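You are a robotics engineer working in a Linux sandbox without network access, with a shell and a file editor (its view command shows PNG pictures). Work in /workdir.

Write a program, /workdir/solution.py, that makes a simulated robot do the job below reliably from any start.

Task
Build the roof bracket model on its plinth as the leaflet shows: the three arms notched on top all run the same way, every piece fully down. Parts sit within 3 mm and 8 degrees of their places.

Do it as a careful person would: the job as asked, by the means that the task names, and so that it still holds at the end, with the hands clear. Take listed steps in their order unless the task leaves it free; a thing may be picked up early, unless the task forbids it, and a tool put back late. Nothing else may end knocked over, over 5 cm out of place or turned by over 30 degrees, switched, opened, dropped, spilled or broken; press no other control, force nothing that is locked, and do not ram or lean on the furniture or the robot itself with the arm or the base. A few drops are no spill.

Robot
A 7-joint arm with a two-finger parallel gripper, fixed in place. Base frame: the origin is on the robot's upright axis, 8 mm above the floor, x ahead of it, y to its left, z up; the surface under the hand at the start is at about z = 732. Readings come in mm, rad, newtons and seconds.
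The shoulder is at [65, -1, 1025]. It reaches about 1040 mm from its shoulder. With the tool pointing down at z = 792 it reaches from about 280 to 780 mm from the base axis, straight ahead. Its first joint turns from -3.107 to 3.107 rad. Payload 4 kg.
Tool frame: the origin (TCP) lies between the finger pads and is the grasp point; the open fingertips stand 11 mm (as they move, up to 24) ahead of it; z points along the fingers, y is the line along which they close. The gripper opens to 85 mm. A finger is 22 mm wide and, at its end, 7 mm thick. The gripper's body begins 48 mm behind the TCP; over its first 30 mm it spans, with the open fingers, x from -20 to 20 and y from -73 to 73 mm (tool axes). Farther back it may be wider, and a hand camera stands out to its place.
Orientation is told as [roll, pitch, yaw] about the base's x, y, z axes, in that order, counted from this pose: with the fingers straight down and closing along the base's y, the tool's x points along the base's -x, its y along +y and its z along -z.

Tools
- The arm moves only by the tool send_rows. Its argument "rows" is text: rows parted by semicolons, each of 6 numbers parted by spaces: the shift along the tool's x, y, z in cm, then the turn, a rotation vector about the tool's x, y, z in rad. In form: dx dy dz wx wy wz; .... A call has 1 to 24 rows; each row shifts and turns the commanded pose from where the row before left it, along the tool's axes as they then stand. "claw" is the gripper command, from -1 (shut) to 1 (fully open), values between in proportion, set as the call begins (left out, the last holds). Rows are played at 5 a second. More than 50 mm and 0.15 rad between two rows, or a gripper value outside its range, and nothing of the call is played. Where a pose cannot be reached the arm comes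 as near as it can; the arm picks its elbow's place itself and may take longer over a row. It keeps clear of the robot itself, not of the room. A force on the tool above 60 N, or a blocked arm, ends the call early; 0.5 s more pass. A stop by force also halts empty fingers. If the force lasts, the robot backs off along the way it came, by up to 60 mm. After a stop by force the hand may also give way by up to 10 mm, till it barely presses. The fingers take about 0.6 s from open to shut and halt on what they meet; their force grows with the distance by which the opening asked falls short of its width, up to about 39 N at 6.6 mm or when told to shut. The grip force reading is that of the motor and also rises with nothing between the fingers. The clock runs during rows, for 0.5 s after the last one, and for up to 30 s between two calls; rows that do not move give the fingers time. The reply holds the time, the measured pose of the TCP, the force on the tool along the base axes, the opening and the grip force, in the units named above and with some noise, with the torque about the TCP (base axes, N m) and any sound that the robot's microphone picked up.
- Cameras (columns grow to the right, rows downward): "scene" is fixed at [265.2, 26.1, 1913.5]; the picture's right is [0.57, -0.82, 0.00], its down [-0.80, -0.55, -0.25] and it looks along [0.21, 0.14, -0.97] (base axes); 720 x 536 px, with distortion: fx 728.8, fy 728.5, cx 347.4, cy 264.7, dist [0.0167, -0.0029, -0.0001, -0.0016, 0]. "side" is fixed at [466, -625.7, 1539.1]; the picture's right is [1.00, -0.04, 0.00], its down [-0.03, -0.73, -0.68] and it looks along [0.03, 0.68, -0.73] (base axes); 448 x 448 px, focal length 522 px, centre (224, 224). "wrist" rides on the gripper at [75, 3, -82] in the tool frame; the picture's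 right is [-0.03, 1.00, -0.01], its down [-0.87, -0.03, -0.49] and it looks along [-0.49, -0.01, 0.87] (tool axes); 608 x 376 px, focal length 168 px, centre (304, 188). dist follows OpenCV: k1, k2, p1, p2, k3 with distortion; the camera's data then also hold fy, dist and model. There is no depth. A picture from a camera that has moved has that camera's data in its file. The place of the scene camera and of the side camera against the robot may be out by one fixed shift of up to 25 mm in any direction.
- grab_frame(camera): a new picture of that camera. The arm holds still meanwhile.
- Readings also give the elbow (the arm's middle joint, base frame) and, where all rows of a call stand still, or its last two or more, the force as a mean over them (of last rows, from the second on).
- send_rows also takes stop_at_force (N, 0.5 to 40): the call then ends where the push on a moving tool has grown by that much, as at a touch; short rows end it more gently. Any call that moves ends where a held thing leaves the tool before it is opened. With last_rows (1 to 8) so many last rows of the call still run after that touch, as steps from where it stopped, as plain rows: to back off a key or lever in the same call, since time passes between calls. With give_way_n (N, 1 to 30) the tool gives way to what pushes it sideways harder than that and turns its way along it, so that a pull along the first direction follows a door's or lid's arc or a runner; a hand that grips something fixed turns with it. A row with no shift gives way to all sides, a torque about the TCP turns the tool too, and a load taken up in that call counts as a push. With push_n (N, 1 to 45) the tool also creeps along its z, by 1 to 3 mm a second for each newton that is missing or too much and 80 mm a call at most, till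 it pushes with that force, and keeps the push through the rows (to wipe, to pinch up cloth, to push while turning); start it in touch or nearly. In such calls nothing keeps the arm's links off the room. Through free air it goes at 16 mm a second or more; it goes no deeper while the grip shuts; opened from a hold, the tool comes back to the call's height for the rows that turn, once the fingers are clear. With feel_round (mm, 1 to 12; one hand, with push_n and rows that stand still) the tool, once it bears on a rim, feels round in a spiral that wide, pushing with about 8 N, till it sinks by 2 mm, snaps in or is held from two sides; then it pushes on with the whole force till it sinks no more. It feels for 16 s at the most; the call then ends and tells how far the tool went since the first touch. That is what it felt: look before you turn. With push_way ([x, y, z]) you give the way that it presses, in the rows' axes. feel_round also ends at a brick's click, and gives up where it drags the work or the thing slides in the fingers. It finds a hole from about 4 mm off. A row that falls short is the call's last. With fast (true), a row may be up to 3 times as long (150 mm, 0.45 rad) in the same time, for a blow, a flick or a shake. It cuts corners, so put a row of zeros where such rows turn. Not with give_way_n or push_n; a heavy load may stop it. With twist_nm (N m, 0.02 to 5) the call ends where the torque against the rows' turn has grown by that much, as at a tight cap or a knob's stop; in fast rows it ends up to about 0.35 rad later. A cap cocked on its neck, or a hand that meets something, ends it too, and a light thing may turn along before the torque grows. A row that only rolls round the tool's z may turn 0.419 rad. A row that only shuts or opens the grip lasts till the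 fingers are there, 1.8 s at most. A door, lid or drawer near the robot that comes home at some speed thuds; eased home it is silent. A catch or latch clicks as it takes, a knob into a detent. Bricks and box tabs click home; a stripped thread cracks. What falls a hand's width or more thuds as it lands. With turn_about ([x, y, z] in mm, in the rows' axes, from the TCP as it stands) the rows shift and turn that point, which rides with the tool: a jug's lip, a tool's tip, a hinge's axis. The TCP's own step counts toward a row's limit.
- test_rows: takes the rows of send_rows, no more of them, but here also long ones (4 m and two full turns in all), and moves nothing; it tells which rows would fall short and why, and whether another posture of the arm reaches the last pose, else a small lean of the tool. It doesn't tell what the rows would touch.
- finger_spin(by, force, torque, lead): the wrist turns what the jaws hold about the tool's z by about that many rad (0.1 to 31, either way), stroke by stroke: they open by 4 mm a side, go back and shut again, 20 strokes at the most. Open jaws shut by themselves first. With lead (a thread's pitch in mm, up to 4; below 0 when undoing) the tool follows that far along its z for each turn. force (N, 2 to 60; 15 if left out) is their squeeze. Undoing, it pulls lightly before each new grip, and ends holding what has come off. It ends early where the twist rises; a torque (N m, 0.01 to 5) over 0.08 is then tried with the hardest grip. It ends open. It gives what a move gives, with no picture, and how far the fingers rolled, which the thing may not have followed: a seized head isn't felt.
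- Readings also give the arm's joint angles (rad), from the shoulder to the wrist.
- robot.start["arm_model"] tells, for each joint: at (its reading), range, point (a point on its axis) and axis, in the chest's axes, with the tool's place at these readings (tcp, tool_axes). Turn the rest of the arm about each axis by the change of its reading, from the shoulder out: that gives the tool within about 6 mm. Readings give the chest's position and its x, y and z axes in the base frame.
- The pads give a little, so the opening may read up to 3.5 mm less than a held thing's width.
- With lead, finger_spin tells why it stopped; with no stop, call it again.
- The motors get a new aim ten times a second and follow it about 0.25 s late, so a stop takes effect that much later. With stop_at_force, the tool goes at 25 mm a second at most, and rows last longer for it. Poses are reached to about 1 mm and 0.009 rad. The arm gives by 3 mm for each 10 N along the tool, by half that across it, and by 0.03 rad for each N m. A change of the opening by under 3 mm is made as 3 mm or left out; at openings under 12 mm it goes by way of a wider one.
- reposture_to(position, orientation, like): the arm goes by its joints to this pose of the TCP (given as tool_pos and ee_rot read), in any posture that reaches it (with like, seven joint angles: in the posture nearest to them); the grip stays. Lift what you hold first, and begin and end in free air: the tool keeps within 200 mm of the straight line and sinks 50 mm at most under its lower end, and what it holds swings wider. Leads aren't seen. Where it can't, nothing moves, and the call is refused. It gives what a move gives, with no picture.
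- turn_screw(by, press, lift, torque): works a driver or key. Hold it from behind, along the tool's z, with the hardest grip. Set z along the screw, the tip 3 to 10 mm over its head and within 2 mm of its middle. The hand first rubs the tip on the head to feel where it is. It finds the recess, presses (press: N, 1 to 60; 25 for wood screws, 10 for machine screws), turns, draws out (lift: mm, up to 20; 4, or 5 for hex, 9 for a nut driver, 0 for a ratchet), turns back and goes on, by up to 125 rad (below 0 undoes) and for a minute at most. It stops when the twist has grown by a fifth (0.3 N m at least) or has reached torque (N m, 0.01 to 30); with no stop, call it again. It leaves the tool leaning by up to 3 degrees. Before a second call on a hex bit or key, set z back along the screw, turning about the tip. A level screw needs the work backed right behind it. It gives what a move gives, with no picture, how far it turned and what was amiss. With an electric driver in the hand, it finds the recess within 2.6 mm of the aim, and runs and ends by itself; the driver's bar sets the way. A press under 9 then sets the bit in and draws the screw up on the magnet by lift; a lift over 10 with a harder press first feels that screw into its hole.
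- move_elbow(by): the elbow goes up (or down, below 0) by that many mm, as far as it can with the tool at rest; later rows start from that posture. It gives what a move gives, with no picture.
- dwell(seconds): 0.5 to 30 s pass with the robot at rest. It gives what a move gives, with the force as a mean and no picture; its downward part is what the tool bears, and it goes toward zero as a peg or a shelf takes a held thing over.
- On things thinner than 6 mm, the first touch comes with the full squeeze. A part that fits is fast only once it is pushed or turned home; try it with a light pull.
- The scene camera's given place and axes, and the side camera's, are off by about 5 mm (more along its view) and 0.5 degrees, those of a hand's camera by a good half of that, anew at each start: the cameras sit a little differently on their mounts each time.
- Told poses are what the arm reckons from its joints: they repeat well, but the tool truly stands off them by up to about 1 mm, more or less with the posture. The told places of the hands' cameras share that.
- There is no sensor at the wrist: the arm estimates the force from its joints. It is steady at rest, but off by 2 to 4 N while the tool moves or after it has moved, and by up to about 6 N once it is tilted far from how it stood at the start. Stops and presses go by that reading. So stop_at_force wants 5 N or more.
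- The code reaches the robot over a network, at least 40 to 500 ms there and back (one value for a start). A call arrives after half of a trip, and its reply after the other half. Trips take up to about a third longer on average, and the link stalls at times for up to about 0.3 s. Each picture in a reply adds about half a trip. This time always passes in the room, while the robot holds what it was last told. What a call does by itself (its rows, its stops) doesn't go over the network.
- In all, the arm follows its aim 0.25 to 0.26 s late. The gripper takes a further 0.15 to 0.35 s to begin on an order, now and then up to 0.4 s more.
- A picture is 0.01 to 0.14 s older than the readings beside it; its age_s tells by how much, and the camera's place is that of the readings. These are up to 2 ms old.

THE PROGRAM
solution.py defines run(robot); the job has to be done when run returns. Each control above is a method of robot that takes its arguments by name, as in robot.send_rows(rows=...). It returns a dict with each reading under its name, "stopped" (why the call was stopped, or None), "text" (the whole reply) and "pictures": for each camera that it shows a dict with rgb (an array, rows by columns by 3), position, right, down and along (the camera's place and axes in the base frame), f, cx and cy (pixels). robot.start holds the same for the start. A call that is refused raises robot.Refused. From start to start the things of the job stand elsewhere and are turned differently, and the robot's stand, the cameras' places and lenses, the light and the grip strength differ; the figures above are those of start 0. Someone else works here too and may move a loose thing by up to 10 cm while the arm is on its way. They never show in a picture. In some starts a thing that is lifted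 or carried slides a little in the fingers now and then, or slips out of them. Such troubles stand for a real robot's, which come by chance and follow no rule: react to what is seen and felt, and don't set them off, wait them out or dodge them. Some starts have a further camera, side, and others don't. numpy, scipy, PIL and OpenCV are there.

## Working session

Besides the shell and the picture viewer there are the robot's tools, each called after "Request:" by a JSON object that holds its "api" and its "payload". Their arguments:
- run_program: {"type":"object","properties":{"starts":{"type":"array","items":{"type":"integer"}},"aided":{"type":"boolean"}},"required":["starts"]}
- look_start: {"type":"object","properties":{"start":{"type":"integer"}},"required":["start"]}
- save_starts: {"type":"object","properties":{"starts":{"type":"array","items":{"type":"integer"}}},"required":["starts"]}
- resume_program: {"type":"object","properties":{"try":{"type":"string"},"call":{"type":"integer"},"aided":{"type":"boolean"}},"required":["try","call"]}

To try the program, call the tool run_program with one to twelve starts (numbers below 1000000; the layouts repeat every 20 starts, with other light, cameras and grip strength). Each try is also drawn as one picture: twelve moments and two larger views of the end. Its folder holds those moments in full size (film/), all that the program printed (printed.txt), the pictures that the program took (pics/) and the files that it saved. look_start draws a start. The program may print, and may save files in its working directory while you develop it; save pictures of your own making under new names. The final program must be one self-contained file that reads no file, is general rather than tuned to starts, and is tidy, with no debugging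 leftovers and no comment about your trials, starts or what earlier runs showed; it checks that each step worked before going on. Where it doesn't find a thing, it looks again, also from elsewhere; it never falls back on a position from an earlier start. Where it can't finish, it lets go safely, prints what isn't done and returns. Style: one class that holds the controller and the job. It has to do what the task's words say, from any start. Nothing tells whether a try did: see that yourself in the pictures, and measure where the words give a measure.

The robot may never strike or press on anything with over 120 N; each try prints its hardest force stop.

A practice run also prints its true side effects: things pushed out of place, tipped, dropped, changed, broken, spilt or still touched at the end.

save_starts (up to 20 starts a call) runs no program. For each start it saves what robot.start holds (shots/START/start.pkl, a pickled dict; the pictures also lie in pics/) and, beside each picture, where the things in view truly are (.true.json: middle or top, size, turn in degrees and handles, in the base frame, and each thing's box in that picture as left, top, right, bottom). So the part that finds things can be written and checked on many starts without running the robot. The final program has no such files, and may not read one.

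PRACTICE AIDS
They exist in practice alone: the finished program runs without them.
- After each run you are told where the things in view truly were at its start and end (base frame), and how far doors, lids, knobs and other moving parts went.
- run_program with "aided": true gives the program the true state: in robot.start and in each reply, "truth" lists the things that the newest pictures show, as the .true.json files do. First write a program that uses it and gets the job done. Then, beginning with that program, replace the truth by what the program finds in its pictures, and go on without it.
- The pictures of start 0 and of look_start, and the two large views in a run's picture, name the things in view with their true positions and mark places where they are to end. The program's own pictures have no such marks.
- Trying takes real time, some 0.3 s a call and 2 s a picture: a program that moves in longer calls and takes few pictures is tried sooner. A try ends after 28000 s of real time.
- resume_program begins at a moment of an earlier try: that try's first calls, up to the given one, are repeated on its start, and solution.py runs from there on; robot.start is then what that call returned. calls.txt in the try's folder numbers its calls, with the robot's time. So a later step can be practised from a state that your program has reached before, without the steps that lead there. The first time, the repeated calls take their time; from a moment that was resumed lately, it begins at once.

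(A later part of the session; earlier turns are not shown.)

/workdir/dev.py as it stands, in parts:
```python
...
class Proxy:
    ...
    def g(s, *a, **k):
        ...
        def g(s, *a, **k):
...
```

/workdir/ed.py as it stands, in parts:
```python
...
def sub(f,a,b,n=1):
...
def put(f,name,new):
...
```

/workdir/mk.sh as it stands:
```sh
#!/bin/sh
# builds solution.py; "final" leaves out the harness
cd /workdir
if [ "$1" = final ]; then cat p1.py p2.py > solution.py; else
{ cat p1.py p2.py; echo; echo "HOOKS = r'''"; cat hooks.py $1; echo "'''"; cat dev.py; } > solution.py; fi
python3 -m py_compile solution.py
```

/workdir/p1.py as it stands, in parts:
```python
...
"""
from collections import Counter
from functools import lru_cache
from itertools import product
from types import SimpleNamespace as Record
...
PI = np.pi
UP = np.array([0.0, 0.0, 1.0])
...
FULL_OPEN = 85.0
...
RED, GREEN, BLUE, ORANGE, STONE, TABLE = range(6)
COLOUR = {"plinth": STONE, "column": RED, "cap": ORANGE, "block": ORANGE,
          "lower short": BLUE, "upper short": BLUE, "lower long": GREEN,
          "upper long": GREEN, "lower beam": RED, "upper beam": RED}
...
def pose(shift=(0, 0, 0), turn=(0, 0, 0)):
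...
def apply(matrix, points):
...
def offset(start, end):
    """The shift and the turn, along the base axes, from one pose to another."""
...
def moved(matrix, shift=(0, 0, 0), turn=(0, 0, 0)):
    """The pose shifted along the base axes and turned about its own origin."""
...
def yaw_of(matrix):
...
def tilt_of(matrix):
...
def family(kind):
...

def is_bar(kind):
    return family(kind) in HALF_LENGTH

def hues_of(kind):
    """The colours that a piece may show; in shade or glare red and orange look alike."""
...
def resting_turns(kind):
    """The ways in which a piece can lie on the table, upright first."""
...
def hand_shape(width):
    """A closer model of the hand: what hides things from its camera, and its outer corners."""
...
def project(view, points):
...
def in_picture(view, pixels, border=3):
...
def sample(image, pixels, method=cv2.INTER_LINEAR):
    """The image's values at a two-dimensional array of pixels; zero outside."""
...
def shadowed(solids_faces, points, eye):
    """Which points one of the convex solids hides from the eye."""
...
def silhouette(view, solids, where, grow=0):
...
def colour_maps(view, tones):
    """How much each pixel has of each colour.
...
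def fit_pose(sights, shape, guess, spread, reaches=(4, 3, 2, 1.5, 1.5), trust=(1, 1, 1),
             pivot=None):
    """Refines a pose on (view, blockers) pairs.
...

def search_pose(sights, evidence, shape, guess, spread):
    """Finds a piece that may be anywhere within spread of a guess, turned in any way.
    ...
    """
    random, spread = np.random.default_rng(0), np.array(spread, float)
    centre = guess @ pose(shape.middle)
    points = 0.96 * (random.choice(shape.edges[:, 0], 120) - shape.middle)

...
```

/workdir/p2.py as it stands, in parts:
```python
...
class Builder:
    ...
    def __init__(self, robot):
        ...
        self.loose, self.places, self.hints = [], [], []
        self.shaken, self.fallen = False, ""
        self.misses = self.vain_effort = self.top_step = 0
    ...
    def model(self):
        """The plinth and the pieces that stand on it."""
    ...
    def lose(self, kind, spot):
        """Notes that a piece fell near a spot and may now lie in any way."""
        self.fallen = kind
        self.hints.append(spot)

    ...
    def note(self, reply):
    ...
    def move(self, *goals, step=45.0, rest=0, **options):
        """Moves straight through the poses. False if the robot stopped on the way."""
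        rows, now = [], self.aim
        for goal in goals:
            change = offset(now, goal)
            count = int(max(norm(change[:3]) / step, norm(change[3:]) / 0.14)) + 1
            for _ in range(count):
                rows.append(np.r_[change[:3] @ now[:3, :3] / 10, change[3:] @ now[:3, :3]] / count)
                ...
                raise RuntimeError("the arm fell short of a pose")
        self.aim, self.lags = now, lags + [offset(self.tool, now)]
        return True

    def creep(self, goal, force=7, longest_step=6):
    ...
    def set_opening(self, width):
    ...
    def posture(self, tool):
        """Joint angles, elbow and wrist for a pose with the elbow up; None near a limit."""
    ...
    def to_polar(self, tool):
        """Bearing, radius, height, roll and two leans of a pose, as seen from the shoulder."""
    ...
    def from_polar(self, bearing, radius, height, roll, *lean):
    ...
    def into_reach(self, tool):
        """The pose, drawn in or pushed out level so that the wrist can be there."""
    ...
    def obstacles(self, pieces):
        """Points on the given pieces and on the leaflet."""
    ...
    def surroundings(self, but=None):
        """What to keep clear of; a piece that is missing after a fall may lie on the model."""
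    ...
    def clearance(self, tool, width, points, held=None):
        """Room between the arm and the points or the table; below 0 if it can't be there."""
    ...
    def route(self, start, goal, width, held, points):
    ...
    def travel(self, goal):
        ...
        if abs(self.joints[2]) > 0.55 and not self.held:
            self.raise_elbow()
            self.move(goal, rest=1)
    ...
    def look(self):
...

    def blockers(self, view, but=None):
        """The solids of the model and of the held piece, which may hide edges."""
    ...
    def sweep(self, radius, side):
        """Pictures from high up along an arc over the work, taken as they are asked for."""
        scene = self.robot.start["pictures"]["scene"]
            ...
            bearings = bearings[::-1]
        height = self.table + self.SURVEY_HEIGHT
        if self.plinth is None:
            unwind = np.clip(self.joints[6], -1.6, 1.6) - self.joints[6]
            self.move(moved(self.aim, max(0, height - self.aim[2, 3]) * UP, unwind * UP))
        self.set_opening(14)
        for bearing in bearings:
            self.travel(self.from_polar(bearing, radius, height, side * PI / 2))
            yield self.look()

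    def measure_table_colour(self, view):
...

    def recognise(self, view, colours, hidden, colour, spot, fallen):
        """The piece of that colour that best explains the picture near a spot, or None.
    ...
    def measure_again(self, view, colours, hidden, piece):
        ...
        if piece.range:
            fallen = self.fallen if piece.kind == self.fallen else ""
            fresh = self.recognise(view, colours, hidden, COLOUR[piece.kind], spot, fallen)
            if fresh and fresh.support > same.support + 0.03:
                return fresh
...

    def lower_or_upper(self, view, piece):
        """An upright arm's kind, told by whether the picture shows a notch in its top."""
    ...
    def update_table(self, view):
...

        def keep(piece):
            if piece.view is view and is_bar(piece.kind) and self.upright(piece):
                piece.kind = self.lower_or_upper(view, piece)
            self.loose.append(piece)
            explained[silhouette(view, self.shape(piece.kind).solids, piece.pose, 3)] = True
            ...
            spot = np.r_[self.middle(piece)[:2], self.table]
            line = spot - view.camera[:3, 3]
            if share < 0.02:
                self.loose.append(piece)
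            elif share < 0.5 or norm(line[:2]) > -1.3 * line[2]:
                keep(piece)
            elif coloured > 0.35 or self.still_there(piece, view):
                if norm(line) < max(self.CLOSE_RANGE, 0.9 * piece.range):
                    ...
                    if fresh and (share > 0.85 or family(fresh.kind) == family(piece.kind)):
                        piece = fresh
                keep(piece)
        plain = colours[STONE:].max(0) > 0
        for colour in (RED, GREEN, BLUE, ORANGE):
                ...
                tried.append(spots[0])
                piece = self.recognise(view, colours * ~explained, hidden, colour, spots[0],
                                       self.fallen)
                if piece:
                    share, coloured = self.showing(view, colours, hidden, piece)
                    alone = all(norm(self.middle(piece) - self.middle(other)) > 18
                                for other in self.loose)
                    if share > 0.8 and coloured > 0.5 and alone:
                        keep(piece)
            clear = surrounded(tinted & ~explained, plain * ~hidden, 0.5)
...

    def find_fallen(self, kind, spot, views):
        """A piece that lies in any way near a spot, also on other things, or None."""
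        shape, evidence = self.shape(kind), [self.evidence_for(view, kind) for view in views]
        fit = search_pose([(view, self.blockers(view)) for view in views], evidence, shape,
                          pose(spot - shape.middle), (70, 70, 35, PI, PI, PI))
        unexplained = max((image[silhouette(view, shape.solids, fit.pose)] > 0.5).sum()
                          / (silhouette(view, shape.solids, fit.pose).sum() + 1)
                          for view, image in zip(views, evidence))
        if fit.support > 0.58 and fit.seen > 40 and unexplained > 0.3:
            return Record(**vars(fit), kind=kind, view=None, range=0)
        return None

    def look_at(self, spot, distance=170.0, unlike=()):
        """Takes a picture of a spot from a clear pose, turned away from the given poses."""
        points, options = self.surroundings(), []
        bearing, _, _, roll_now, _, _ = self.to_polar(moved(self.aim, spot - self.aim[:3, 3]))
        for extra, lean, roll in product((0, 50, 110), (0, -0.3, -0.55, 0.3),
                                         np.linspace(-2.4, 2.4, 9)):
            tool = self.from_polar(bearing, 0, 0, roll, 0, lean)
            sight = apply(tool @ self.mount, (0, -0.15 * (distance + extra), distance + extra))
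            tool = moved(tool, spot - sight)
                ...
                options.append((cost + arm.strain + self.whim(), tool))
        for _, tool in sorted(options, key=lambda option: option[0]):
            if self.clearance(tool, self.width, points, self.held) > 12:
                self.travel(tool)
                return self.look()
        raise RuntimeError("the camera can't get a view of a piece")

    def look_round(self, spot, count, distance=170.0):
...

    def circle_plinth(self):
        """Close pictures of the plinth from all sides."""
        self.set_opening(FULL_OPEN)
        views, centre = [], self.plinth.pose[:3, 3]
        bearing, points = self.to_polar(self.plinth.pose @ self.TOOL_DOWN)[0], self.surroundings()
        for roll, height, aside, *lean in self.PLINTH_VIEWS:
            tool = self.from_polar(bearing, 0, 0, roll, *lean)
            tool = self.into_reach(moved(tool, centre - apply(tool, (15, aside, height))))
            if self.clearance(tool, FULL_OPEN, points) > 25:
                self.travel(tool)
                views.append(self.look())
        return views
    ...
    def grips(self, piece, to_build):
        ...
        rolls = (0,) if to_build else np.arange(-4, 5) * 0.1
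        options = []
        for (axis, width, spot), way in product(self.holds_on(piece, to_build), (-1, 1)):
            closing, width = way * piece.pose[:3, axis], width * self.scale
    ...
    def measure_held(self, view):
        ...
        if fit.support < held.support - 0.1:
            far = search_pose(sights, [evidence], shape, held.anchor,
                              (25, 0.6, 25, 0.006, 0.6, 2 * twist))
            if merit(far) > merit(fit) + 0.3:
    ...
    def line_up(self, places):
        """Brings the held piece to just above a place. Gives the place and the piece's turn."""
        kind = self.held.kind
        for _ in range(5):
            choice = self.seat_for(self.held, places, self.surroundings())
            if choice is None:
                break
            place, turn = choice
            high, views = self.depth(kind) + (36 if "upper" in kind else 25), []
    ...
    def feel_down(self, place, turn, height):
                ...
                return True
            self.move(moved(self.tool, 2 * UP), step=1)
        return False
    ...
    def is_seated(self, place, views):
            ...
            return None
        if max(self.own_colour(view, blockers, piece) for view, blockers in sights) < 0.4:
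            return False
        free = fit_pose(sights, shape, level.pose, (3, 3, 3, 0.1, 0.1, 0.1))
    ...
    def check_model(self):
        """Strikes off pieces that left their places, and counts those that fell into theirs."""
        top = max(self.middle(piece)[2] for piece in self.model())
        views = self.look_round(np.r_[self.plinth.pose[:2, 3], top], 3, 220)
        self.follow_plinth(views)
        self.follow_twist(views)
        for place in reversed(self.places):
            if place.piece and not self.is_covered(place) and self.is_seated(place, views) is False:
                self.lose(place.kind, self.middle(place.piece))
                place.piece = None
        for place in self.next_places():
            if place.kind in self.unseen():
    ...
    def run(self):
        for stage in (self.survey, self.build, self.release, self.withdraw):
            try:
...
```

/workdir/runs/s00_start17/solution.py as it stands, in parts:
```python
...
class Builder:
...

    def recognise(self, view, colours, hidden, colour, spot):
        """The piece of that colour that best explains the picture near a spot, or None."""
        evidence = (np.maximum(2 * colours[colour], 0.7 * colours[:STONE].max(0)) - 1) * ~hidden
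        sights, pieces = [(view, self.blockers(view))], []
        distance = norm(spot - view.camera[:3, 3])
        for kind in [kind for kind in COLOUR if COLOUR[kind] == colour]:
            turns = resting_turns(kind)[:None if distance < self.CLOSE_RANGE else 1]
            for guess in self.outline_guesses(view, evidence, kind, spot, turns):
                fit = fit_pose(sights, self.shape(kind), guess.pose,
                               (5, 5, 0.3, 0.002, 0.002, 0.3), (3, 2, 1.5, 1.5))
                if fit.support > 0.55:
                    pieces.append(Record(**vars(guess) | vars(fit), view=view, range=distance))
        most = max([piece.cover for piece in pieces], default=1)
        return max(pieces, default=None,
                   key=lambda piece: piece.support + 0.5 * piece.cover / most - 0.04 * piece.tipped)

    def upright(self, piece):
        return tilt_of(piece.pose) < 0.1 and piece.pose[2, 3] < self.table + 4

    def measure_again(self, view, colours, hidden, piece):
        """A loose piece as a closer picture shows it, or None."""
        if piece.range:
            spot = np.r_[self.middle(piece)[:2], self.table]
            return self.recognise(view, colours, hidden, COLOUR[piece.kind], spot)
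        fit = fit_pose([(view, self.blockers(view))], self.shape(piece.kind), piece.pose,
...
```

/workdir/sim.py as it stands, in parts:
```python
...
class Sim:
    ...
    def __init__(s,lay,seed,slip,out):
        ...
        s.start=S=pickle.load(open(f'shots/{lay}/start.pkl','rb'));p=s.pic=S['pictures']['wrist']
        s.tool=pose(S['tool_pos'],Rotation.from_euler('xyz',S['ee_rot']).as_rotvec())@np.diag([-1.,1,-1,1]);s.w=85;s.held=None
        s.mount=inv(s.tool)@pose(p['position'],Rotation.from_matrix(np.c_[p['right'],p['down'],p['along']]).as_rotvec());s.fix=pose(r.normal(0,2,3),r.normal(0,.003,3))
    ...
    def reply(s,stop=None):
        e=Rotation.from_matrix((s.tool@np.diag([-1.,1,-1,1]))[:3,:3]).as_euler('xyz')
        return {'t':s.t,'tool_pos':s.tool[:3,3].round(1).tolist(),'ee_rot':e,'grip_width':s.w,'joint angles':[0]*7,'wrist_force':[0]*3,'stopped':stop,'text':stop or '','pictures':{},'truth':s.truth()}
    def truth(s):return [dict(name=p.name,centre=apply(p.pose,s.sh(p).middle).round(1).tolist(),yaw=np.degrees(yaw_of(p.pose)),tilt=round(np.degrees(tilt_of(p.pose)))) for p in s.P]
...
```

View /workdir/v/a.png

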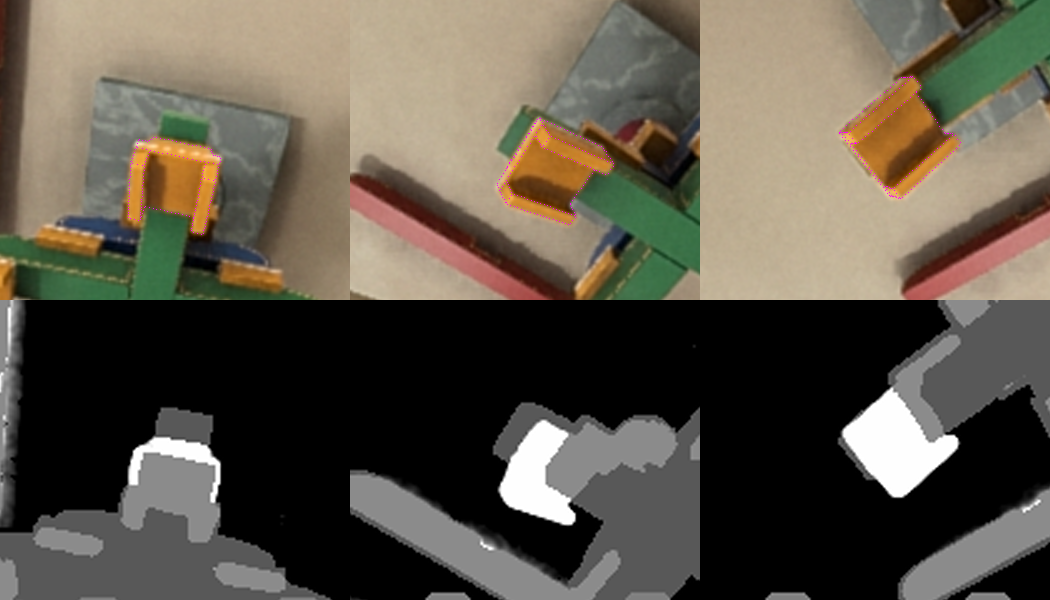

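```bash
cd /workdir && cat > _e.py <<'E'
from ed import *
f='p2.py'
sub('p1.py','def search_pose(sights, evidence, shape, guess, spread):','def search_pose(sights, evidence, shape, guess, spread, random):')
sub('p1.py','''    random, spread = np.random.default_rng(0), np.array(spread, float)
    centre = guess @ pose(shape.middle)
''','''    centre, spread = guess @ pose(shape.middle), np.array(spread, float)
''')
put(f,'find_fallen','''
    def find_fallen(self, kind, spot, views):
        """A piece that lies in any way near a spot, also on other things, or None."""
        shape, evidence = self.shape(kind), [self.evidence_for(view, kind) for view in views]
        sights = [(view, self.blockers(view)) for view in views]
        best = Record(pose=pose(spot - shape.middle), score=-np.inf)
        for reach in (70, 12, 12, 12):
            fit = search_pose(sights, evidence, shape, best.pose,
                              (reach, reach, reach / 2, PI, PI, PI), self.random)
            best = max(best, fit, key=lambda each: each.score)
            covered = [image[silhouette(view, shape.solids, best.pose)]
                       for view, image in zip(views, evidence)]
            if all((values > 0.5).sum() <= 0.3 * len(values) for values in covered):
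                return None
            if best.support > 0.72:
                break
        if best.support > 0.58 and best.seen > 40:
            return Record(**vars(best), kind=kind, view=None, range=0)
        return None
''')
sub(f,'''            far = search_pose(sights, [evidence], shape, held.anchor,
                              (25, 0.6, 25, 0.006, 0.6, 2 * twist))''','''            far = search_pose(sights, [evidence], shape, held.anchor,
                              (25, 0.6, 25, 0.006, 0.6, 2 * twist), self.random)''')
# beams
sub(f,'self.shaken, self.fallen = False, ""','self.shaken, self.fallen = False, set()')
sub(f,'        self.fallen = kind\n','        self.fallen.add(family(kind))\n')
put(f,'recognise','''
    def recognise(self, view, colours, hidden, colour, spot):
        """The piece of that colour that best explains the picture near a spot, or None."""
        evidence = (np.maximum(2 * colours[colour], 0.7 * colours[:STONE].max(0)) - 1) * ~hidden
        sights, pieces = [(view, self.blockers(view))], []
        distance = norm(spot - view.camera[:3, 3])
        for kind in (kind for kind in self.likenesses() if COLOUR[kind] == colour):
            ways = 1 if distance > self.CLOSE_RANGE else 2 if "beam" in kind else None
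            turns = resting_turns(kind)[:ways]
            for guess in self.outline_guesses(view, evidence, kind, spot, turns):
                fit = fit_pose(sights, self.shape(kind), guess.pose,
                               (5, 5, 0.3, 0.002, 0.002, 0.3), (3, 2, 1.5, 1.5))
                if fit.support > 0.55 and not self.in_plinth(kind, fit.pose):
                    pieces.append(Record(**vars(guess) | vars(fit), view=view, range=distance))
        most = max([piece.cover for piece in pieces], default=1)
        return max(pieces, default=None,
                   key=lambda piece: piece.support + 0.5 * piece.cover / most - 0.04 * piece.tipped)

    def likenesses(self):
        """The kinds that a loose piece may look like; an overturned beam looks like its partner."""
        return list(dict.fromkeys(
            place.kind for place in self.places
            if not place.piece or family(place.kind) in self.fallen & {"beam"}))
''')
sub(f,'''            fallen = self.fallen if piece.kind == self.fallen else ""
            fresh = self.recognise(view, colours, hidden, COLOUR[piece.kind], spot, fallen)
''','''            fresh = self.recognise(view, colours, hidden, COLOUR[piece.kind], spot)
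''')
put(f,'lower_or_upper','''
    def lower_or_upper(self, view, piece, expected):
        """Settles an arm's kind by whether the picture shows a notch in its top.

        Once a beam has fallen, the notch tells instead which way up the expected beam lies.
        """
        either_way_up = family(piece.kind) in self.fallen & {"beam"}
        if either_way_up and tilt_of(piece.pose) > 3:
            self.take_for_partner(piece)
        if self.upright(piece):
            scores = {kind: fit_pose([(view, self.blockers(view))], self.shape(kind), piece.pose,
                                     (1, 1, 0.1, 1e-3, 1e-3, 0.01), (1.5, 1.5)).score
                      for kind in self.likenesses() if family(kind) == family(piece.kind)}
            piece.kind = max(scores, key=lambda kind: scores[kind] + 3 * (kind == piece.kind),
                             default=piece.kind)
        if either_way_up and piece.kind not in expected:
            self.take_for_partner(piece)

    def take_for_partner(self, beam):
        """Tells a beam anew as the other beam turned over, which looks just the same."""
        middle = pose(self.shape(beam.kind).middle)
        beam.kind = "upper beam" if beam.kind == "lower beam" else "lower beam"
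        beam.pose = beam.pose @ middle @ pose(turn=(PI, 0, 0)) @ inv(middle)
''')
sub(f,'''        def keep(piece):
            if piece.view is view and is_bar(piece.kind) and self.upright(piece):
                piece.kind = self.lower_or_upper(view, piece)
''','''        def keep(piece, expected=()):
            if piece.view is view and is_bar(piece.kind):
                self.lower_or_upper(view, piece, expected)
''')
sub(f,'''            line = spot - view.camera[:3, 3]
            if share < 0.02:
                self.loose.append(piece)
            elif share < 0.5 or norm(line[:2]) > -1.3 * line[2]:
                keep(piece)
''','''            kind, line = piece.kind, spot - view.camera[:3, 3]
            if share < 0.02:
                self.loose.append(piece)
            elif share < 0.5 or norm(line[:2]) > max(-1.3 * line[2], 180):
                keep(piece)
''')
sub(f,'''                        piece = fresh
                keep(piece)
''','''                        piece = fresh
                keep(piece, [kind])
''')
sub(f,'''                piece = self.recognise(view, colours * ~explained, hidden, colour, spots[0],
                                       self.fallen)
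                if piece:
''','''                if piece := self.recognise(view, colours * ~explained, hidden, colour, spots[0]):
''')
sub(f,'''and alone:
                        keep(piece)''','''and alone:
                        keep(piece, self.unseen())''')
E
python3 _e.py && python3 ed.py update_table unseen | head -70
```

```text
    def update_table(self, view):
        """Brings the list of loose pieces up to date with a picture."""
        colours, hidden = colour_maps(view, self.tones), hand_mask(view)
        for piece in self.model()[1:]:
            if self.showing(view, colours, hidden, piece)[0] > 0:
                hidden |= silhouette(view, self.shape(piece.kind).solids, piece.pose, 2)
        for shares in DRAWINGS:
            corners = sheet_points(shares + box((-0.1, 0.1), (-0.12, 0.17), [0])[:, :2])
            if apply(inv(view.camera) @ self.leaflet, corners)[:, 2].min() > 10:
                hidden |= silhouette(view, [corners], self.leaflet)
        explained = hidden.copy()

        def keep(piece, expected=()):
            if piece.view is view and is_bar(piece.kind):
                self.lower_or_upper(view, piece, expected)
            self.loose.append(piece)
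            explained[silhouette(view, self.shape(piece.kind).solids, piece.pose, 3)] = True

        known, self.loose = self.loose, []
        for piece in known:
            share, coloured = self.showing(view, colours, hidden, piece)
            spot = np.r_[self.middle(piece)[:2], self.table]
            kind, line = piece.kind, spot - view.camera[:3, 3]
            if share < 0.02:
                self.loose.append(piece)
            elif share < 0.5 or norm(line[:2]) > max(-1.3 * line[2], 180):
                keep(piece)
            elif coloured > 0.35 or self.still_there(piece, view):
                if norm(line) < max(self.CLOSE_RANGE, 0.9 * piece.range):
                    fresh = self.measure_again(view, colours, hidden, piece)
                    if fresh and (share > 0.85 or family(fresh.kind) == family(piece.kind)):
                        piece = fresh
                keep(piece, [kind])
        plain = colours[STONE:].max(0) > 0
        for colour in (RED, GREEN, BLUE, ORANGE):
            tried, tinted = [], surrounded(colours[colour] > 0.9, plain, 0.12)
            while spots := [spot for spot in self.patches(view, tinted & ~explained, 300, 22000)
                            if all(norm(spot - other) > 3 for other in tried)]:
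                tried.append(spots[0])
                if piece := self.recognise(view, colours * ~explained, hidden, colour, spots[0]):
                    share, coloured = self.showing(view, colours, hidden, piece)
                    alone = all(norm(self.middle(piece) - self.middle(other)) > 18
                                for other in self.loose)
                    if share > 0.8 and coloured > 0.5 and alone:
                        keep(piece, self.unseen())
            clear = surrounded(tinted & ~explained, plain * ~hidden, 0.5)
            self.hints[:0] = self.patches(view, clear, 450, 12000)

    def unseen(self):
        """The kinds of which fewer pieces are known than the model still needs."""
        needed = [place.kind for place in self.waiting()]
        known = [piece.kind for piece in self.loose + [self.held] if piece]
        lacking = Counter(map(family, needed)) - Counter(map(family, known))
        return [kind for kind in dict.fromkeys(needed) if family(kind) in lacking]
```

```bash
cd /workdir && cat > t35.py <<'E'
import pickle,glob,numpy as np
from replay import *
out=[]
for d in sorted(glob.glob('runs/02[4-8]_*')):
    _,rec=load(d[5:]);J=np.array([c[2]['joint angles'] for c in rec['calls'] if not isinstance(c[2],str) and 'joint angles' in c[2]])
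    out.append(f"{d[5:].replace('_start','/')}:{abs(J[5:,2]).max() if len(J)>5 else 9:.1f},{J[:,1].min():.1f},e{sum(c[0]=='move_elbow' for c in rec['calls'])}")
print(*out)
S=[pickle.load(open(f,'rb')) for f in sorted(glob.glob('shots/*/start.pkl'))]
for s in S:
    if abs(s['joint angles'][2])>0.8 or s['joint angles'][1]<0.05:print(s['tool_pos'],s['ee_rot'],s['joint angles'])
P=np.array([s['tool_pos']+s['ee_rot']+s['joint angles'] for s in S]);print(P.min(0),P.max(0))
E
python3 t35.py; grep -n "def \|Refused" sim.py | cut -c1-120
```

```text
024/20:0.9,0.2,e84 024/21:0.9,-0.2,e54 024/22:1.1,-0.0,e59 024/33:0.9,0.2,e79 025/23:0.8,0.1,e6 025/24:0.9,0.1,e7 025/25:0.8,0.2,e5 025/26:0.7,0.2,e4 025/27:0.8,0.3,e9 025/28:0.9,0.2,e5 025/29:1.0,-0.1,e3 025/30:0.9,0.2,e6 026/28:1.0,0.2,e6 026/29:1.0,-0.1,e5 027/31:0.9,0.3,e3 027/32:0.7,0.3,e7 027/34:1.1,0.2,e56 027/35:0.7,0.1,e3 027/36:0.7,-0.0,e4 027/37:0.9,0.3,e7 027/38:0.8,0.3,e5 027/39:0.7,0.2,e10 027/40:0.7,0.1,e4 027/41:0.8,0.2,e1 027/42:0.8,0.2,e3 027/53:0.6,0.3,e4 028/34:1.0,-0.0,e25 028/37:0.8,0.3,e4 028/39:0.8,0.2,e4 028/43:0.8,0.0,e12 028/44:0.8,0.1,e3 028/45:0.7,0.2,e5 028/46:2.7,-1.0,e5 028/47:0.8,0.3,e10 028/48:1.1,0.3,e33 028/49:0.7,-0.1,e6 028/50:0.6,0.2,e3 028/53:0.7,0.3,e6
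[460.0, 5.6, 1030.6] [0.0, 0.0, -0.002] [-0.826, 0.845, -1.716, 1.607, 0.838, 1.655, 2.271]
[460.0, 2.6, 1054.6] [0.002, 0.0, 0.0] [-0.841, 0.77, -1.674, 1.546, 0.766, 1.658, 2.354]
[536.5, 86.3, 1009.5] [0.0, 0.0, 0.0] [-0.36, 0.625, -0.963, 1.375, 0.51, 1.4, 2.543]
[520.7, 79.3, 995.0] [0.0, -0.002, 0.0] [-0.363, 0.567, -0.881, 1.471, 0.443, 1.311, 2.588]
[539.3, 66.7, 991.1] [0.0, 0.0, 0.0] [-0.401, 0.637, -0.951, 1.419, 0.518, 1.351, 2.573]
[455.2, 65.6, 1068.6] [0.002, 0.0, 0.0] [-0.602, 0.412, -1.126, 1.511, 0.372, 1.452, 2.608]
[496.6, -28.5, 1019.0] [0.0, -0.002, 0.0] [-0.749, 0.56, -1.117, 1.518, 0.508, 1.381, 2.738]
[492.3, -3.6, 1030.6] [0.0, 0.0, 0.0] [-0.717, 0.557, -1.166, 1.504, 0.515, 1.419, 2.67]
[459.6, -20.8, 1073.7] [0.0, 0.0, -0.002] [2.166, -0.75, 1.396, 1.552, 0.744, 1.703, 2.429]
[453.9, 79.7, 1057.4] [0.0, -0.002, 0.0] [-0.532, 0.398, -1.058, 1.538, 0.349, 1.41, 2.594]
[458.7, 34.5, 1060.5] [0.0, 0.0, 0.0] [-0.763, 0.747, -1.66, 1.531, 0.747, 1.66, 2.295]
[533.4, 22.4, 1029.7] [-0.002, 0.0, 0.0] [-0.579, 0.672, -1.183, 1.363, 0.618, 1.503, 2.581]
[415.8, -64.7, 1089.5] [-0.002, -0.002, 0.003] [-2.365, -0.675, -1.302, 1.567, -0.658, 1.738, -2.135]
[507.1, -111.2, 1033.7] [0.0, 0.0, -0.002] [0.279, 0.445, 0.815, 1.447, -0.325, 1.388, -2.595]
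[ 2.960e+01 -3.613e+02  9.814e+02 -5.000e-03 -2.000e-03 -5.000e-03
 -2.365e+00 -7.500e-01 -1.716e+00  1.269e+00 -6.580e-01  1.157e+00
 -2.833e+00] [5.424e+02 4.579e+02 1.103e+03 2.000e-03 3.000e-03 4.000e-03 2.166e+00
 8.450e-01 1.396e+00 1.726e+00 8.380e-01 1.738e+00 2.738e+00]
8:    class Refused(Exception):pass
9:    def __init__(s,lay,seed,slip,out):
30:    def lp(s):return apply(s.leaf,sheet_points(list(product(np.linspace(0,1,40),np.linspace(0,1,20)))))
31:    def sh(s,p):return shape_of(p.kind,s.sc)
32:    def pts(s,p):return apply(p.pose,s.sh(p).edges[::2,0])
33:    def free(s,p,gap,skip=None):
36:    def scatter(s,p,turn,rad):
42:    def seat(s,p):
44:    def release(s):
52:    def reply(s,stop=None):
55:    def truth(s):return [dict(name=p.name,centre=apply(p.pose,s.sh(p).middle).round(1).tolist(),yaw=np.degrees(yaw_of
56:    def send_rows(s,rows,claw=None,stop_at_force=None,**kw):
58:        if len(rows)>24 or norm(rows[:,:3],axis=1).max()>5 or norm(rows[:,3:],axis=1).max()>.15:raise s.Refused('row 
91:    def grab_frame(s,camera):
93:        def poly(X,col,bias=1):
115:def tris(kind,sc):
```

```bash
cd /workdir && cat > _e.py <<'E'
from ed import *
f='p2.py'
sub('p1.py','def is_bar(kind):','''def partner(kind):
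    """The arm that crosses an arm."""
    return ("upper " if "lower" in kind else "lower ") + family(kind)


def is_bar(kind):''')
sub(f,'''        if either_way_up and piece.kind not in expected:''','''        if either_way_up and piece.kind not in expected and partner(piece.kind) in expected:''')
sub(f,'''        beam.kind = "upper beam" if beam.kind == "lower beam" else "lower beam"
''','''        beam.kind = partner(beam.kind)
''')
sub(f,'''        return [kind for kind in dict.fromkeys(needed) if family(kind) in lacking]''','''        return [kind for kind in Counter(needed) - Counter(known) if family(kind) in lacking]''')
# moving
sub(f,'''        self.aim, self.lags = now, lags + [offset(self.tool, now)]
        return True
''','''        if step > 6:
            lag = offset(self.tool, now)
            now = moved(now, np.clip(lag[:3], -1, 1) - lag[:3], -0.15 * lag[3:])
        self.aim, self.lags = now, lags + [offset(self.tool, now)]
        return True
''')
sub(f,'''        """Moves straight through the poses. False if the robot stopped on the way."""
''','''        """Moves straight through the poses. False if the robot stopped on the way.

        Rows count from the commanded pose, which is not told. It is reckoned along as the
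        aim, and drawn to the measured pose after long moves lest small errors add up.
        """
''')
sub(f,'self.move(moved(self.tool, 2 * UP), step=1)','self.move(moved(self.aim, (self.tool[2, 3] + 2 - self.aim[2, 3]) * UP), step=1)')
put(f,'travel','''
    def way_to(self, goal):
        """A clear way for the hand to a pose, if need be first up from where it is, or None."""
        hand, points = (self.width, self.held), self.surroundings()
        if way := self.route(self.aim, goal, *hand, points):
            return way
        above = self.into_reach(moved(self.aim, max(0, self.table + 300 - self.aim[2, 3]) * UP))
        down = self.route(above, goal, *hand, points)
        up = down and self.route(self.aim, above, *hand, self.obstacles(self.model() + self.loose))
        return up and up + down

    def follow(self, way):
        if not self.move(*way, rest=1):
            raise RuntimeError("the hand was stopped on its way")
        if abs(self.joints[2]) > 0.55 and not self.held:
            with suppress(self.robot.Refused):
                self.note(self.robot.move_elbow(by=150))
            self.move(way[-1], rest=1)

    def travel(self, goal):
        way = self.way_to(goal)
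        if way is None:
            raise RuntimeError("there is no clear way for the hand")
        self.follow(way)
''')
put(f,'raise_elbow','''
    def take_posture(self):
        """Lifts the hand over everything and there brings the arm into its elbow-up posture."""
        unwind = np.clip(self.joints[6], -1.6, 1.6) - self.joints[6]
        height = self.table + self.SURVEY_HEIGHT + 100
        self.move(self.into_reach(moved(self.aim, (height - self.aim[2, 3]) * UP, unwind * UP)))
        bearing, _, _, roll, *_ = self.to_polar(self.aim)
        tool = self.from_polar(bearing, 440, height, np.clip(roll, -1.6, 1.6))
        angles = Rotation.from_matrix((tool @ self.TOOL_ZERO)[:3, :3]).as_euler("xyz")
        self.note(self.robot.reposture_to(position=tool[:3, 3].tolist(),
                                          orientation=angles.tolist(),
                                          like=np.array(self.posture(tool).joints).tolist()))
''')
sub(f,'''        height = self.table + self.SURVEY_HEIGHT
        if self.plinth is None:
            unwind = np.clip(self.joints[6], -1.6, 1.6) - self.joints[6]
            self.move(moved(self.aim, max(0, height - self.aim[2, 3]) * UP, unwind * UP))
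        self.set_opening(14)
        for bearing in bearings:
            self.travel(self.from_polar(bearing, radius, height, side * PI / 2))
            yield self.look()
''','''        self.set_opening(14)
        return self.views_from(
            self.from_polar(bearing, radius, self.table + self.SURVEY_HEIGHT, side * PI / 2)
            for bearing in bearings)
''')
sub(f,'''        """Pictures from high up along an arc over the work, taken as they are asked for."""''','''        """Pictures from high up along an arc over the work."""''')
sub(f,'''    def blockers(self, view, but=None):''','''    def views_from(self, tools, room=12):
        """Pictures from those of the poses that the hand can get to, each taken when asked for."""
        points = self.surroundings()
        for tool in tools:
            if self.clearance(tool, self.width, points, self.held) > room:
                if way := self.way_to(tool):
                    self.follow(way)
                    yield self.look()

    def blockers(self, view, but=None):''')
sub(f,'''        points, options = self.surroundings(), []
        bearing, _, _, roll_now''','''        options = []
        bearing, _, _, roll_now''')
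sub(f,'''        for _, tool in sorted(options, key=lambda option: option[0]):
            if self.clearance(tool, self.width, points, self.held) > 12:
                self.travel(tool)
                return self.look()
        raise RuntimeError("the camera can't get a view of a piece")
''','''        options.sort(key=lambda option: option[0])
        view = next(self.views_from(tool for _, tool in options), None)
        if view is None:
            raise RuntimeError("the camera can't get a view of a piece")
        return view
''')
put(f,'circle_plinth','''
    def circle_plinth(self):
        """Close pictures of the plinth from all sides."""
        self.set_opening(FULL_OPEN)
        tools, centre = [], self.plinth.pose[:3, 3]
        bearing = self.to_polar(self.plinth.pose @ self.TOOL_DOWN)[0]
        for roll, height, aside, *lean in self.PLINTH_VIEWS:
            tool = self.from_polar(bearing, 0, 0, roll, *lean)
            tools.append(self.into_reach(moved(tool, centre - apply(tool, (15, aside, height)))))
        return list(self.views_from(tools, 25))
''')
sub(f,'for stage in (self.survey, self.build,','for stage in (self.take_posture, self.survey, self.build,')
sub(f,'''        for place in reversed(self.places):
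            if place.piece and not self.is_covered(place) and self.is_seated(place, views) is False:
                self.lose(place.kind, self.middle(place.piece))
                place.piece = None
''','''        for place in [place for place in self.places if place.piece and not self.is_covered(place)]:
            if self.is_seated(place, views) is False:
                self.lose(place.kind, self.middle(place.piece))
                place.piece = None
''')
sub('p1.py','from collections import Counter\n','from collections import Counter\nfrom contextlib import suppress\n')
E
python3 _e.py; sed -n 1,18p p1.py; sed -n 50,92p sim.py | cut -c1-260; cat batch.sh
```

```text
"""Builds the roof bracket model on its plinth.

The hand camera finds every piece by fitting a model of its shape to the edges in
the pictures. Each piece is measured on the table, in the fingers and against
what it is to rest on, is lowered by touch, and is checked before the next one.
Lengths are in mm, angles in rad; a pose is a 4 x 4 matrix in the base frame.
"""
from collections import Counter
from contextlib import suppress
from functools import lru_cache
from itertools import product
from types import SimpleNamespace as Record

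import cv2
import numpy as np
from numpy.linalg import inv, norm
from scipy.spatial import ConvexHull
from scipy.spatial.transform import Rotation
        m=pose(s.sh(p).middle);p.pose=moved(p.pose@m,turn=R)@inv(m);h=s.pts(p)[:,2].min()-s.z;p.pose=moved(p.pose,-h*UP)
        if h>12:s.events.append(f'DROP{h:.0f}@{s.n}')
    def reply(s,stop=None):
        e=Rotation.from_matrix((s.tool@np.diag([-1.,1,-1,1]))[:3,:3]).as_euler('xyz')
        return {'t':s.t,'tool_pos':s.tool[:3,3].round(1).tolist(),'ee_rot':e,'grip_width':s.w,'joint angles':[0]*7,'wrist_force':[0]*3,'stopped':stop,'text':stop or '','pictures':{},'truth':s.truth()}
    def truth(s):return [dict(name=p.name,centre=apply(p.pose,s.sh(p).middle).round(1).tolist(),yaw=np.degrees(yaw_of(p.pose)),tilt=round(np.degrees(tilt_of(p.pose)))) for p in s.P]
    def send_rows(s,rows,claw=None,stop_at_force=None,**kw):
        s.n+=1;rows=np.array([r.split() for r in rows.split(';')],float);s.t+=.8
        if len(rows)>24 or norm(rows[:,:3],axis=1).max()>5 or norm(rows[:,3:],axis=1).max()>.15:raise s.Refused('row too long')
        if claw is not None:
            w=(claw+1)*42.5
            if s.held and w>s.w:s.release()
            if not s.held:
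                for p in s.P[1:]:
                    L=apply(inv(s.tool),s.pts(p));K=apply(inv(s.tool)@p.pose,s.sh(p).skin);wd=np.ptp(L[:,1])
                    if w<s.w and ((abs(K[:,0])<11)&(K[:,2]<tip_ahead(w)+1)&(abs(K[:,1])<s.w/2)).any() and w<wd<s.w+15:
                        g=inv(s.tool)@p.pose;j=abs(g[1,:3]).argmax();ax=g[:3,j]
                        if p.kind!='column':g=moved(g,turn=np.cross(ax*np.sign(ax[1]),(0,1,0)))
                        wd=s.sc*(44 if p.kind=='column' else (0,20,28)[j] if is_bar(p.kind) else np.ptp(shape_of(p.kind,1).corners[:,j]));c=(0,0,14*s.sc) if is_bar(p.kind) else s.sh(p).middle
                        s.g=moved(g,(0,-apply(g,c)[1],0));s.held=p;p.pose=s.tool@s.g;w=wd;s.fuse=s.rng.integers(6,25) if s.rng.random()<s.slip and p.at is None else 1e9;p.at=None;break
                s.w=w
        for r in rows:
            n=int(norm(r[:3])*10/(.5 if stop_at_force else 15))+1;goal=s.tool@pose(r[:3]*10,r[3:]);ch=offset(s.tool,goal)/n;s.t+=.2
            for _ in range(n):
                new=moved(s.tool,ch[:3],ch[3:]);B=hand_boxes(s.w)
                for name,X,p in [(p.kind,s.pts(p),p) for p in s.P if p is not s.held and apart(p.pose,new)<330]+[('leaf',s.lp(),None)]:
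                    L=apply(inv(new),X)[:,None];hit=((L>B[:,0]+.7)&(L<B[:,1]-.7)).all(2).any()
                    if s.held and not(p and s.seat(s.held)[0]<4):L=apply(inv(new@s.g),X);hit|=any((L@f[:,:3].T+f[:,3]).max(1).min()<-.7 for f in s.sh(s.held).faces)
                    if p and s.w<13 and box_distance(apply(inv(p.pose)@new,[(0,0,24.7)]),s.sh(p).low,s.sh(p).high)<.5 and abs(ch[2])<.3*norm(ch[:2]):p.pose=moved(p.pose,ch[:3]*(1,1,0));continue
                    if hit and ch[2]<.5*norm(ch[:3]):
                        if s.w>13:s.events.append(f'HIT {name}@{s.n}')
                        return s.reply('force')
                if s.held:
                    p=s.held;p.pose=new@s.g;d,i,Q=s.seat(p)
                    if ch[2]<0 and (s.pts(p)[:,2].min()<s.z-.2 or d<4 and p.pose[2,3]<Q[2,3]-.2):p.pose=s.tool@s.g;return s.reply('force')
                s.tool=new
            if s.held:
                s.fuse-=1
                if s.fuse<0:
                    p=s.held;s.held=None;U=resting_turns(p.kind);t=U[s.rng.integers(len(U))];s.scatter(p,t,35);s.w=max(s.w-8,0);s.events.append(f'slip {p.kind[-5:]} {norm(t):.1f}{"P"*int(s.pts(p)[:,2].min()>s.z+9)}@{s.n}');return s.reply('the held thing left t
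        return s.reply()
    def grab_frame(s,camera):
        s.n+=1;told=s.tool@s.mount;C=told@s.fix;p=s.pic;H,W=p['rgb'].shape[:2];K=3;im=np.zeros((H*K,W*K,3),np.uint8);im[:]=(110,75,45);Z=np.zeros((H*K,W*K),np.float32);Ci=inv(C);f=p['f']*K;c=np.array([p['cx'],p['cy']])*K-.5
#!/bin/sh
# batch.sh seed slip layouts...
s=$1;p=$2;shift;shift
echo "$@" | tr ' ' '\n' | xargs -P2 -I{} python3 sim.py {} $s $p 2>&1 | sort -n | cut -c1-250
```

```bash
cd /workdir && cat > _e.py <<'E'
from ed import *
f='p2.py'
sub(f,'''        for place in [place for place in self.places if place.piece and not self.is_covered(place)]:
            if self.is_seated(place, views) is False:
                self.lose(place.kind, self.middle(place.piece))
                place.piece = None
''','''        for place in reversed(self.places):
            if place.piece and not self.is_covered(place) and self.is_seated(place, views) is False:
                piece, place.piece = place.piece, None
                self.lose(piece.kind, self.middle(piece))
                if self.shows_colour(piece, views):
                    break
''')
sub(f,'''        """Strikes off pieces that left their places, and counts those that fell into theirs."""
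''','''        """Strikes off pieces that left their places, and counts those that fell into theirs.

        What lies under a piece that is only displaced can't be judged until that is taken off.
        """
''')
sub(f,'''        if max(self.own_colour(view, blockers, piece) for view, blockers in sights) < 0.4:
''','''        if not self.shows_colour(piece, views):
''')
put(f,'own_colour','''
    def shows_colour(self, piece, views):
        """Whether any view shows a piece's colour where nothing stands in front of it."""
        for view in views:
            points, eye = apply(piece.pose, self.shape(piece.kind).core), view.camera[:3, 3]
            hand = hand_shape(round(view.width)).faces, view.tool
            for faces, where in self.blockers(view, but=piece) + [hand]:
                points = points[~shadowed(faces, apply(inv(where), points), apply(inv(where), eye))]
            pixels = project(view, points)
            pixels = pixels[in_picture(view, pixels)]
            tint = colour_maps(view, self.tones)[hues_of(piece.kind)].max(0)
            if len(pixels) > 3 and sample(tint, pixels[None]).mean() >= 0.4:
                return True
        return False
''')
sub(f,'''        """Brings the held piece to just above a place. Gives the place and the piece's turn."""
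''','''        """Brings the held piece to just above a place. Gives the place and the piece's turn.

        A small piece that has slid far shows too little of its tilt, so it is better taken anew.
        """
''')
sub(f,'''            if choice is None:
                break
''','''            if choice is None or self.held.slid and not is_bar(kind) and self.misses < 3:
                break
''')
sub('sim.py','    def grab_frame(s,camera):','''    def reposture_to(s,position,orientation,like):
        s.n+=1;s.tool=pose(position,Rotation.from_euler('xyz',orientation).as_rotvec())@np.diag([-1.,1,-1,1]);return s.reply()
    def grab_frame(s,camera):''')
E
python3 _e.py; cat > t36.py <<'E'
from t2 import *
pv=lambda M:f"({M[0,3]:.1f},{M[1,3]:.1f},{M[2,3]:.1f} y{np.degrees(yaw_of(M)):.1f} t{np.degrees(tilt_of(M)):.1f})"
b,view,L=at('028_start43',575);b.fallen={'beam'}
for c in (575,577,579,597,605,607,609,613,625,628):
    _,view,L=at('028_start43',c);b.update_table(view);print(c,[p.kind+pv(p.pose)+f'{p.support:.2f}' for p in b.loose],b.unseen())
p=[p for p in b.loose if p.kind=='lower beam'][0]
import time;t=time.time();g=b.shifting_grip(p);print(g and pv(g.tool),time.time()-t)
views=[]
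for c in (535,537,539):
    b,view,L=at('028_start48',c,'after');views.append(view)
for i in range(4):
    t=time.time();r=b.find_fallen('block',np.array([353,435,916.]),views);print(r and (pv(r.pose),round(r.support,2)),round(time.time()-t))
E
python3 t36.py; ./mk.sh; time ./batch.sh 1 0.15 0 1 2 3
```

```text
575 ['upper beam(804.6,-295.0,749.1 y121.8 t0.1)0.00'] ['lower beam']
577 ['upper beam(804.6,-295.0,749.1 y121.8 t0.1)0.00', 'lower beam(403.7,12.6,779.1 y103.4 t180.0)0.58'] []
579 ['upper beam(804.6,-295.0,749.1 y121.8 t0.1)0.00', 'lower beam(403.7,12.6,779.1 y103.4 t180.0)0.58'] []
597 ['upper beam(804.6,-295.0,749.1 y121.8 t0.1)0.00', 'lower beam(402.7,14.9,779.1 y103.4 t180.0)0.74'] []
605 ['upper beam(804.6,-295.0,749.1 y121.8 t0.1)0.00', 'lower beam(402.7,14.9,779.1 y103.4 t180.0)0.74'] []
607 ['upper beam(804.6,-295.0,749.1 y121.8 t0.1)0.00', 'lower beam(402.7,14.9,779.1 y103.4 t180.0)0.74'] []
609 ['upper beam(804.6,-295.0,749.1 y121.8 t0.1)0.00', 'lower beam(402.7,14.9,779.1 y103.4 t180.0)0.74'] []
613 ['upper beam(804.6,-295.0,749.1 y121.8 t0.1)0.00', 'lower beam(402.7,14.9,779.1 y103.4 t180.0)0.74'] []
625 ['upper beam(804.6,-295.0,749.1 y121.8 t0.1)0.00', 'lower beam(402.5,16.3,779.0 y103.4 t180.0)0.89'] []
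628 ['upper beam(805.1,-294.7,749.1 y121.8 t0.1)0.90', 'lower beam(402.5,16.3,779.0 y103.4 t180.0)0.89'] []
(394.5,49.5,798.2 y103.4 t160.7) 46.68012547492981
None 12
None 12
('(356.3,430.3,910.5 y-66.2 t25.5)', np.float64(0.78)) 3
('(356.3,430.2,910.2 y-66.1 t24.9)', np.float64(0.8)) 6
0 1 built 16 calls 670 slip block 1.1@315 slip block 3.1@335 slip block 1.1@375 slip block 1.1@397 slip block 3.1@418 slip block 0.0@531
1 1 built 16 calls 566 slip short 0.0@147 slip block 1.6@289 slip block 0.0@312
2 1 built 16 calls 649 slip short 0.0P@102 slip short 0.0@145 slip block 1.1@218 slip  beam 3.1@564
3 1 built 16 calls 690 slip block 1.1@154 slip block 3.1@202 slip  long 0.0@393 slip block 1.6@529 slip  beam 1.6@597
real	3m48.226s
user	6m47.834s
sys	0m2.045s
```

```bash
cd /workdir && grep -H " fallen " runs/0*/log.txt | grep -v None | sed 's/runs\///; s/\/log.txt:/ /; s/np.float64//' | cut -c1-175 | head -30; grep -c " fallen .*None" runs/0*/log.txt | grep -v ":0" | tr '\n' ' '
```

```text
015_start3 [509 876s]  fallen lower short [540.71, 26.48, 883.26] ('lower short(609.2,55.3,887.9 y-160.2 t17.7)', (0.56), 'T[small beari [20.9, 10.2, -0.3] y4.8 t0]')
020_start3 [611 1122s]  fallen block [457.52, 1.11, 948.65] ('block(454.3,11.0,948.3 y-165.0 t93.4)', (0.67), 'T[small beari [1.4, -3.0, 0.6] y-0.0 t79]')
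020_start3 [617 1150s]  fallen block [622.01, 49.87, 948.83] ('block(620.2,55.9,949.4 y16.3 t93.9)', (0.7), 'T[small beari [1.0, -3.1, 0.7] y0.3 t80]')
020_start3 [728 1442s]  fallen block [519.93, 109.84, 948.68] ('block(517.3,106.5,938.8 y106.3 t1.6)', (0.81), 'T[small beari [0.0, -0.3, 0.3] y0.3 t0]')
020_start3 [809 1667s]  fallen block [517.04, 106.7, 950.28] ('block(517.9,106.5,938.6 y105.7 t1.5)', (0.81), 'T[small beari [0.7, -0.3, 0.0] y-0.3 t0]')
020_start3 [825 1734s]  fallen upper beam [581.61, 153.16, 768.95] ('upper beam(500.4,102.2,783.6 y70.8 t79.9)', (0.7), 'T[lower roof  [0.3, -0.1, 0.2] y-0.2 t99]')
020_start3 [840 1795s]  fallen column [542.22, 25.65, 817.13] ('column(553.7,37.5,818.1 y-79.8 t115.4)', (0.77), 'T[model colum [-0.2, 0.4, -0.6] y-35.8 t116]')
020_start3 [964 2232s]  fallen column [587.31, 52.38, 768.95] ('column(532.4,95.8,798.3 y-95.3 t90.8)', (0.62), 'T[model colum [-0.5, -0.1, -0.1] y-0.3 t90]')
021_start10 [148 211s]  fallen upper short [365.43, 398.76, 867.06] ('upper short(365.5,399.4,848.8 y-128.6 t0.4)', (0.83), 'T[lower short [0.6, 0.4, 1.1] y0.4 t0]')
021_start12 [148 263s]  fallen upper short [545.86, 251.44, 879.5] ('upper short(545.4,251.5,891.5 y58.9 t179.4)', (0.6), 'T[lower short [0.6, 0.6, -8.2] y-0.1 t0]')
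021_start12 [157 288s]  fallen lower short [545.62, 251.58, 872.85] ('lower short(545.7,252.0,862.0 y-121.0 t0.5)', (0.83), 'T[lower short [0.5, 1.0, -0.4] y-0.0 t0]')
021_start12 [157 288s]  fallen upper short [545.62, 251.58, 872.85] ('upper short(545.4,251.9,891.8 y-121.0 t179.5)', (0.6), 'T[lower short [0.5, 1.0, -7.8] y-0.0 t0]')
021_start13 [139 210s]  fallen lower short [592.81, 23.39, 872.02] ('lower short(594.1,27.0,884.1 y82.8 t179.7)', (0.59), 'T[lower short [-0.0, 4.0, -5.6] y-0.2 t0]')
021_start13 [139 210s]  fallen upper short [592.81, 23.39, 872.02] ('upper short(593.6,23.8,883.7 y82.8 t179.6)', (0.67), 'T[lower short [-0.5, 1.0, -6.0] y-0.2 t0]')
021_start13 [148 237s]  fallen upper short [593.51, 23.96, 865.98] ('upper short(593.7,24.1,883.6 y-97.2 t179.0)', (0.63), 'T[lower short [-0.2, 1.4, -6.1] y-0.2 t0]')
021_start13 [157 260s]  fallen upper short [593.82, 24.43, 865.86] ('upper short(593.5,24.0,883.3 y-97.1 t179.7)', (0.66), 'T[lower short [-0.4, 1.1, -6.5] y-0.1 t0]')
021_start13 [167 288s]  fallen upper short [593.6, 24.07, 865.55] ('upper short(593.6,24.1,883.7 y-97.2 t178.9)', (0.64), 'T[lower short [-0.4, 1.4, -6.0] y-0.2 t0]')
021_start13 [176 330s]  fallen upper short [593.63, 24.41, 866.0] ('upper short(593.4,23.7,883.2 y-97.1 t179.4)', (0.62), 'T[lower short [-0.5, 0.5, -6.6] y-0.1 t0]')
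021_start13 [186 380s]  fallen upper short [593.51, 23.53, 865.44] ('upper short(593.6,23.8,882.7 y-97.0 t179.5)', (0.64), 'T[lower short [-0.3, 0.8, -7.1] y0.0 t0]')
021_start13 [195 403s]  fallen upper short [593.73, 23.85, 864.92] ('upper short(593.6,24.2,883.7 y-97.2 t179.0)', (0.64), 'T[lower short [-0.3, 1.4, -6.0] y-0.2 t0]')
021_start13 [205 432s]  fallen upper short [593.73, 24.44, 865.96] ('upper short(593.3,23.8,882.6 y-97.5 t178.7)', (0.69), 'T[lower short [-0.7, 1.2, -7.1] y-0.5 t0]')
021_start13 [214 476s]  fallen upper short [593.27, 24.2, 864.87] ('upper short(593.5,23.0,855.0 y82.9 t0.2)', (0.84), 'T[lower short [-0.6, 0.1, 0.8] y-0.1 t0]')
021_start14 [171 276s]  fallen lower short [548.19, 207.17, 867.11] ('lower short(547.7,208.0,850.5 y38.9 t1.0)', (0.84), 'T[lower short [-0.2, -0.3, -0.2] y-0.1 t0]')
021_start14 [171 276s]  fallen upper short [548.19, 207.17, 867.11] ('upper short(548.0,207.6,878.8 y38.9 t178.5)', (0.6), 'T[lower short [-0.1, -0.0, -6.6] y-0.1 t0]')
021_start3 [346 687s]  fallen lower short [542.2, 26.21, 860.06] ('lower short(541.3,26.5,864.4 y103.9 t0.6)', (0.64), 'T[upper short [-0.5, 0.5, 0.1] y-0.1 t0]')
021_start3 [346 687s]  fallen upper short [542.2, 26.21, 860.06] ('upper short(541.3,26.5,864.3 y-76.1 t0.6)', (0.82), 'T[upper short [-0.5, 0.5, 0.0] y-0.1 t0]')
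021_start3 [550 1272s]  fallen lower short [437.19, 28.29, 769.59] ('lower short(489.0,17.0,778.5 y-56.9 t16.9)', (0.62), 'T[lower short [0.5, -0.0, 0.3] y0.1 t16]')
021_start3 [771 1798s]  fallen lower short [432.75, -176.08, 769.59] ('lower short(474.3,-178.2,749.0 y90.3 t1.6)', (0.7), 'T[lower short [0.8, -0.3, -0.3] y0.3 t0]')
021_start8 [134 185s]  fallen lower short [381.05, 365.63, 857.97] ('lower short(381.6,366.0,841.4 y-157.4 t0.2)', (0.86), 'T[lower short [-0.4, -0.0, -0.2] y-0.4 t0]')
021_start8 [134 185s]  fallen upper short [381.05, 365.63, 857.97] ('upper short(381.3,365.8,867.8 y-157.4 t179.9)', (0.64), 'T[lower short [-0.7, -0.1, -6.6] y-0.4 t0]')
runs/020_start10/log.txt:85 runs/020_start3/log.txt:148 runs/020_start6/log.txt:1 runs/020_start8/log.txt:29 runs/021_start10/log.txt:1 runs/021_start12/log.txt:1 runs/021_start13/log.txt:8 runs/021_start3/log.txt:175 runs/023_start13/log.txt:1 runs/024_start20/log.txt:2 runs/024_start21/log.txt:50 runs/024_start22/log.txt:8 runs/024_start33/log.txt:4 runs/027_start34/log.txt:40 runs/027_start37/log.txt:2 runs/028_start34/log.txt:13 runs/028_start48/log.txt:20 
```

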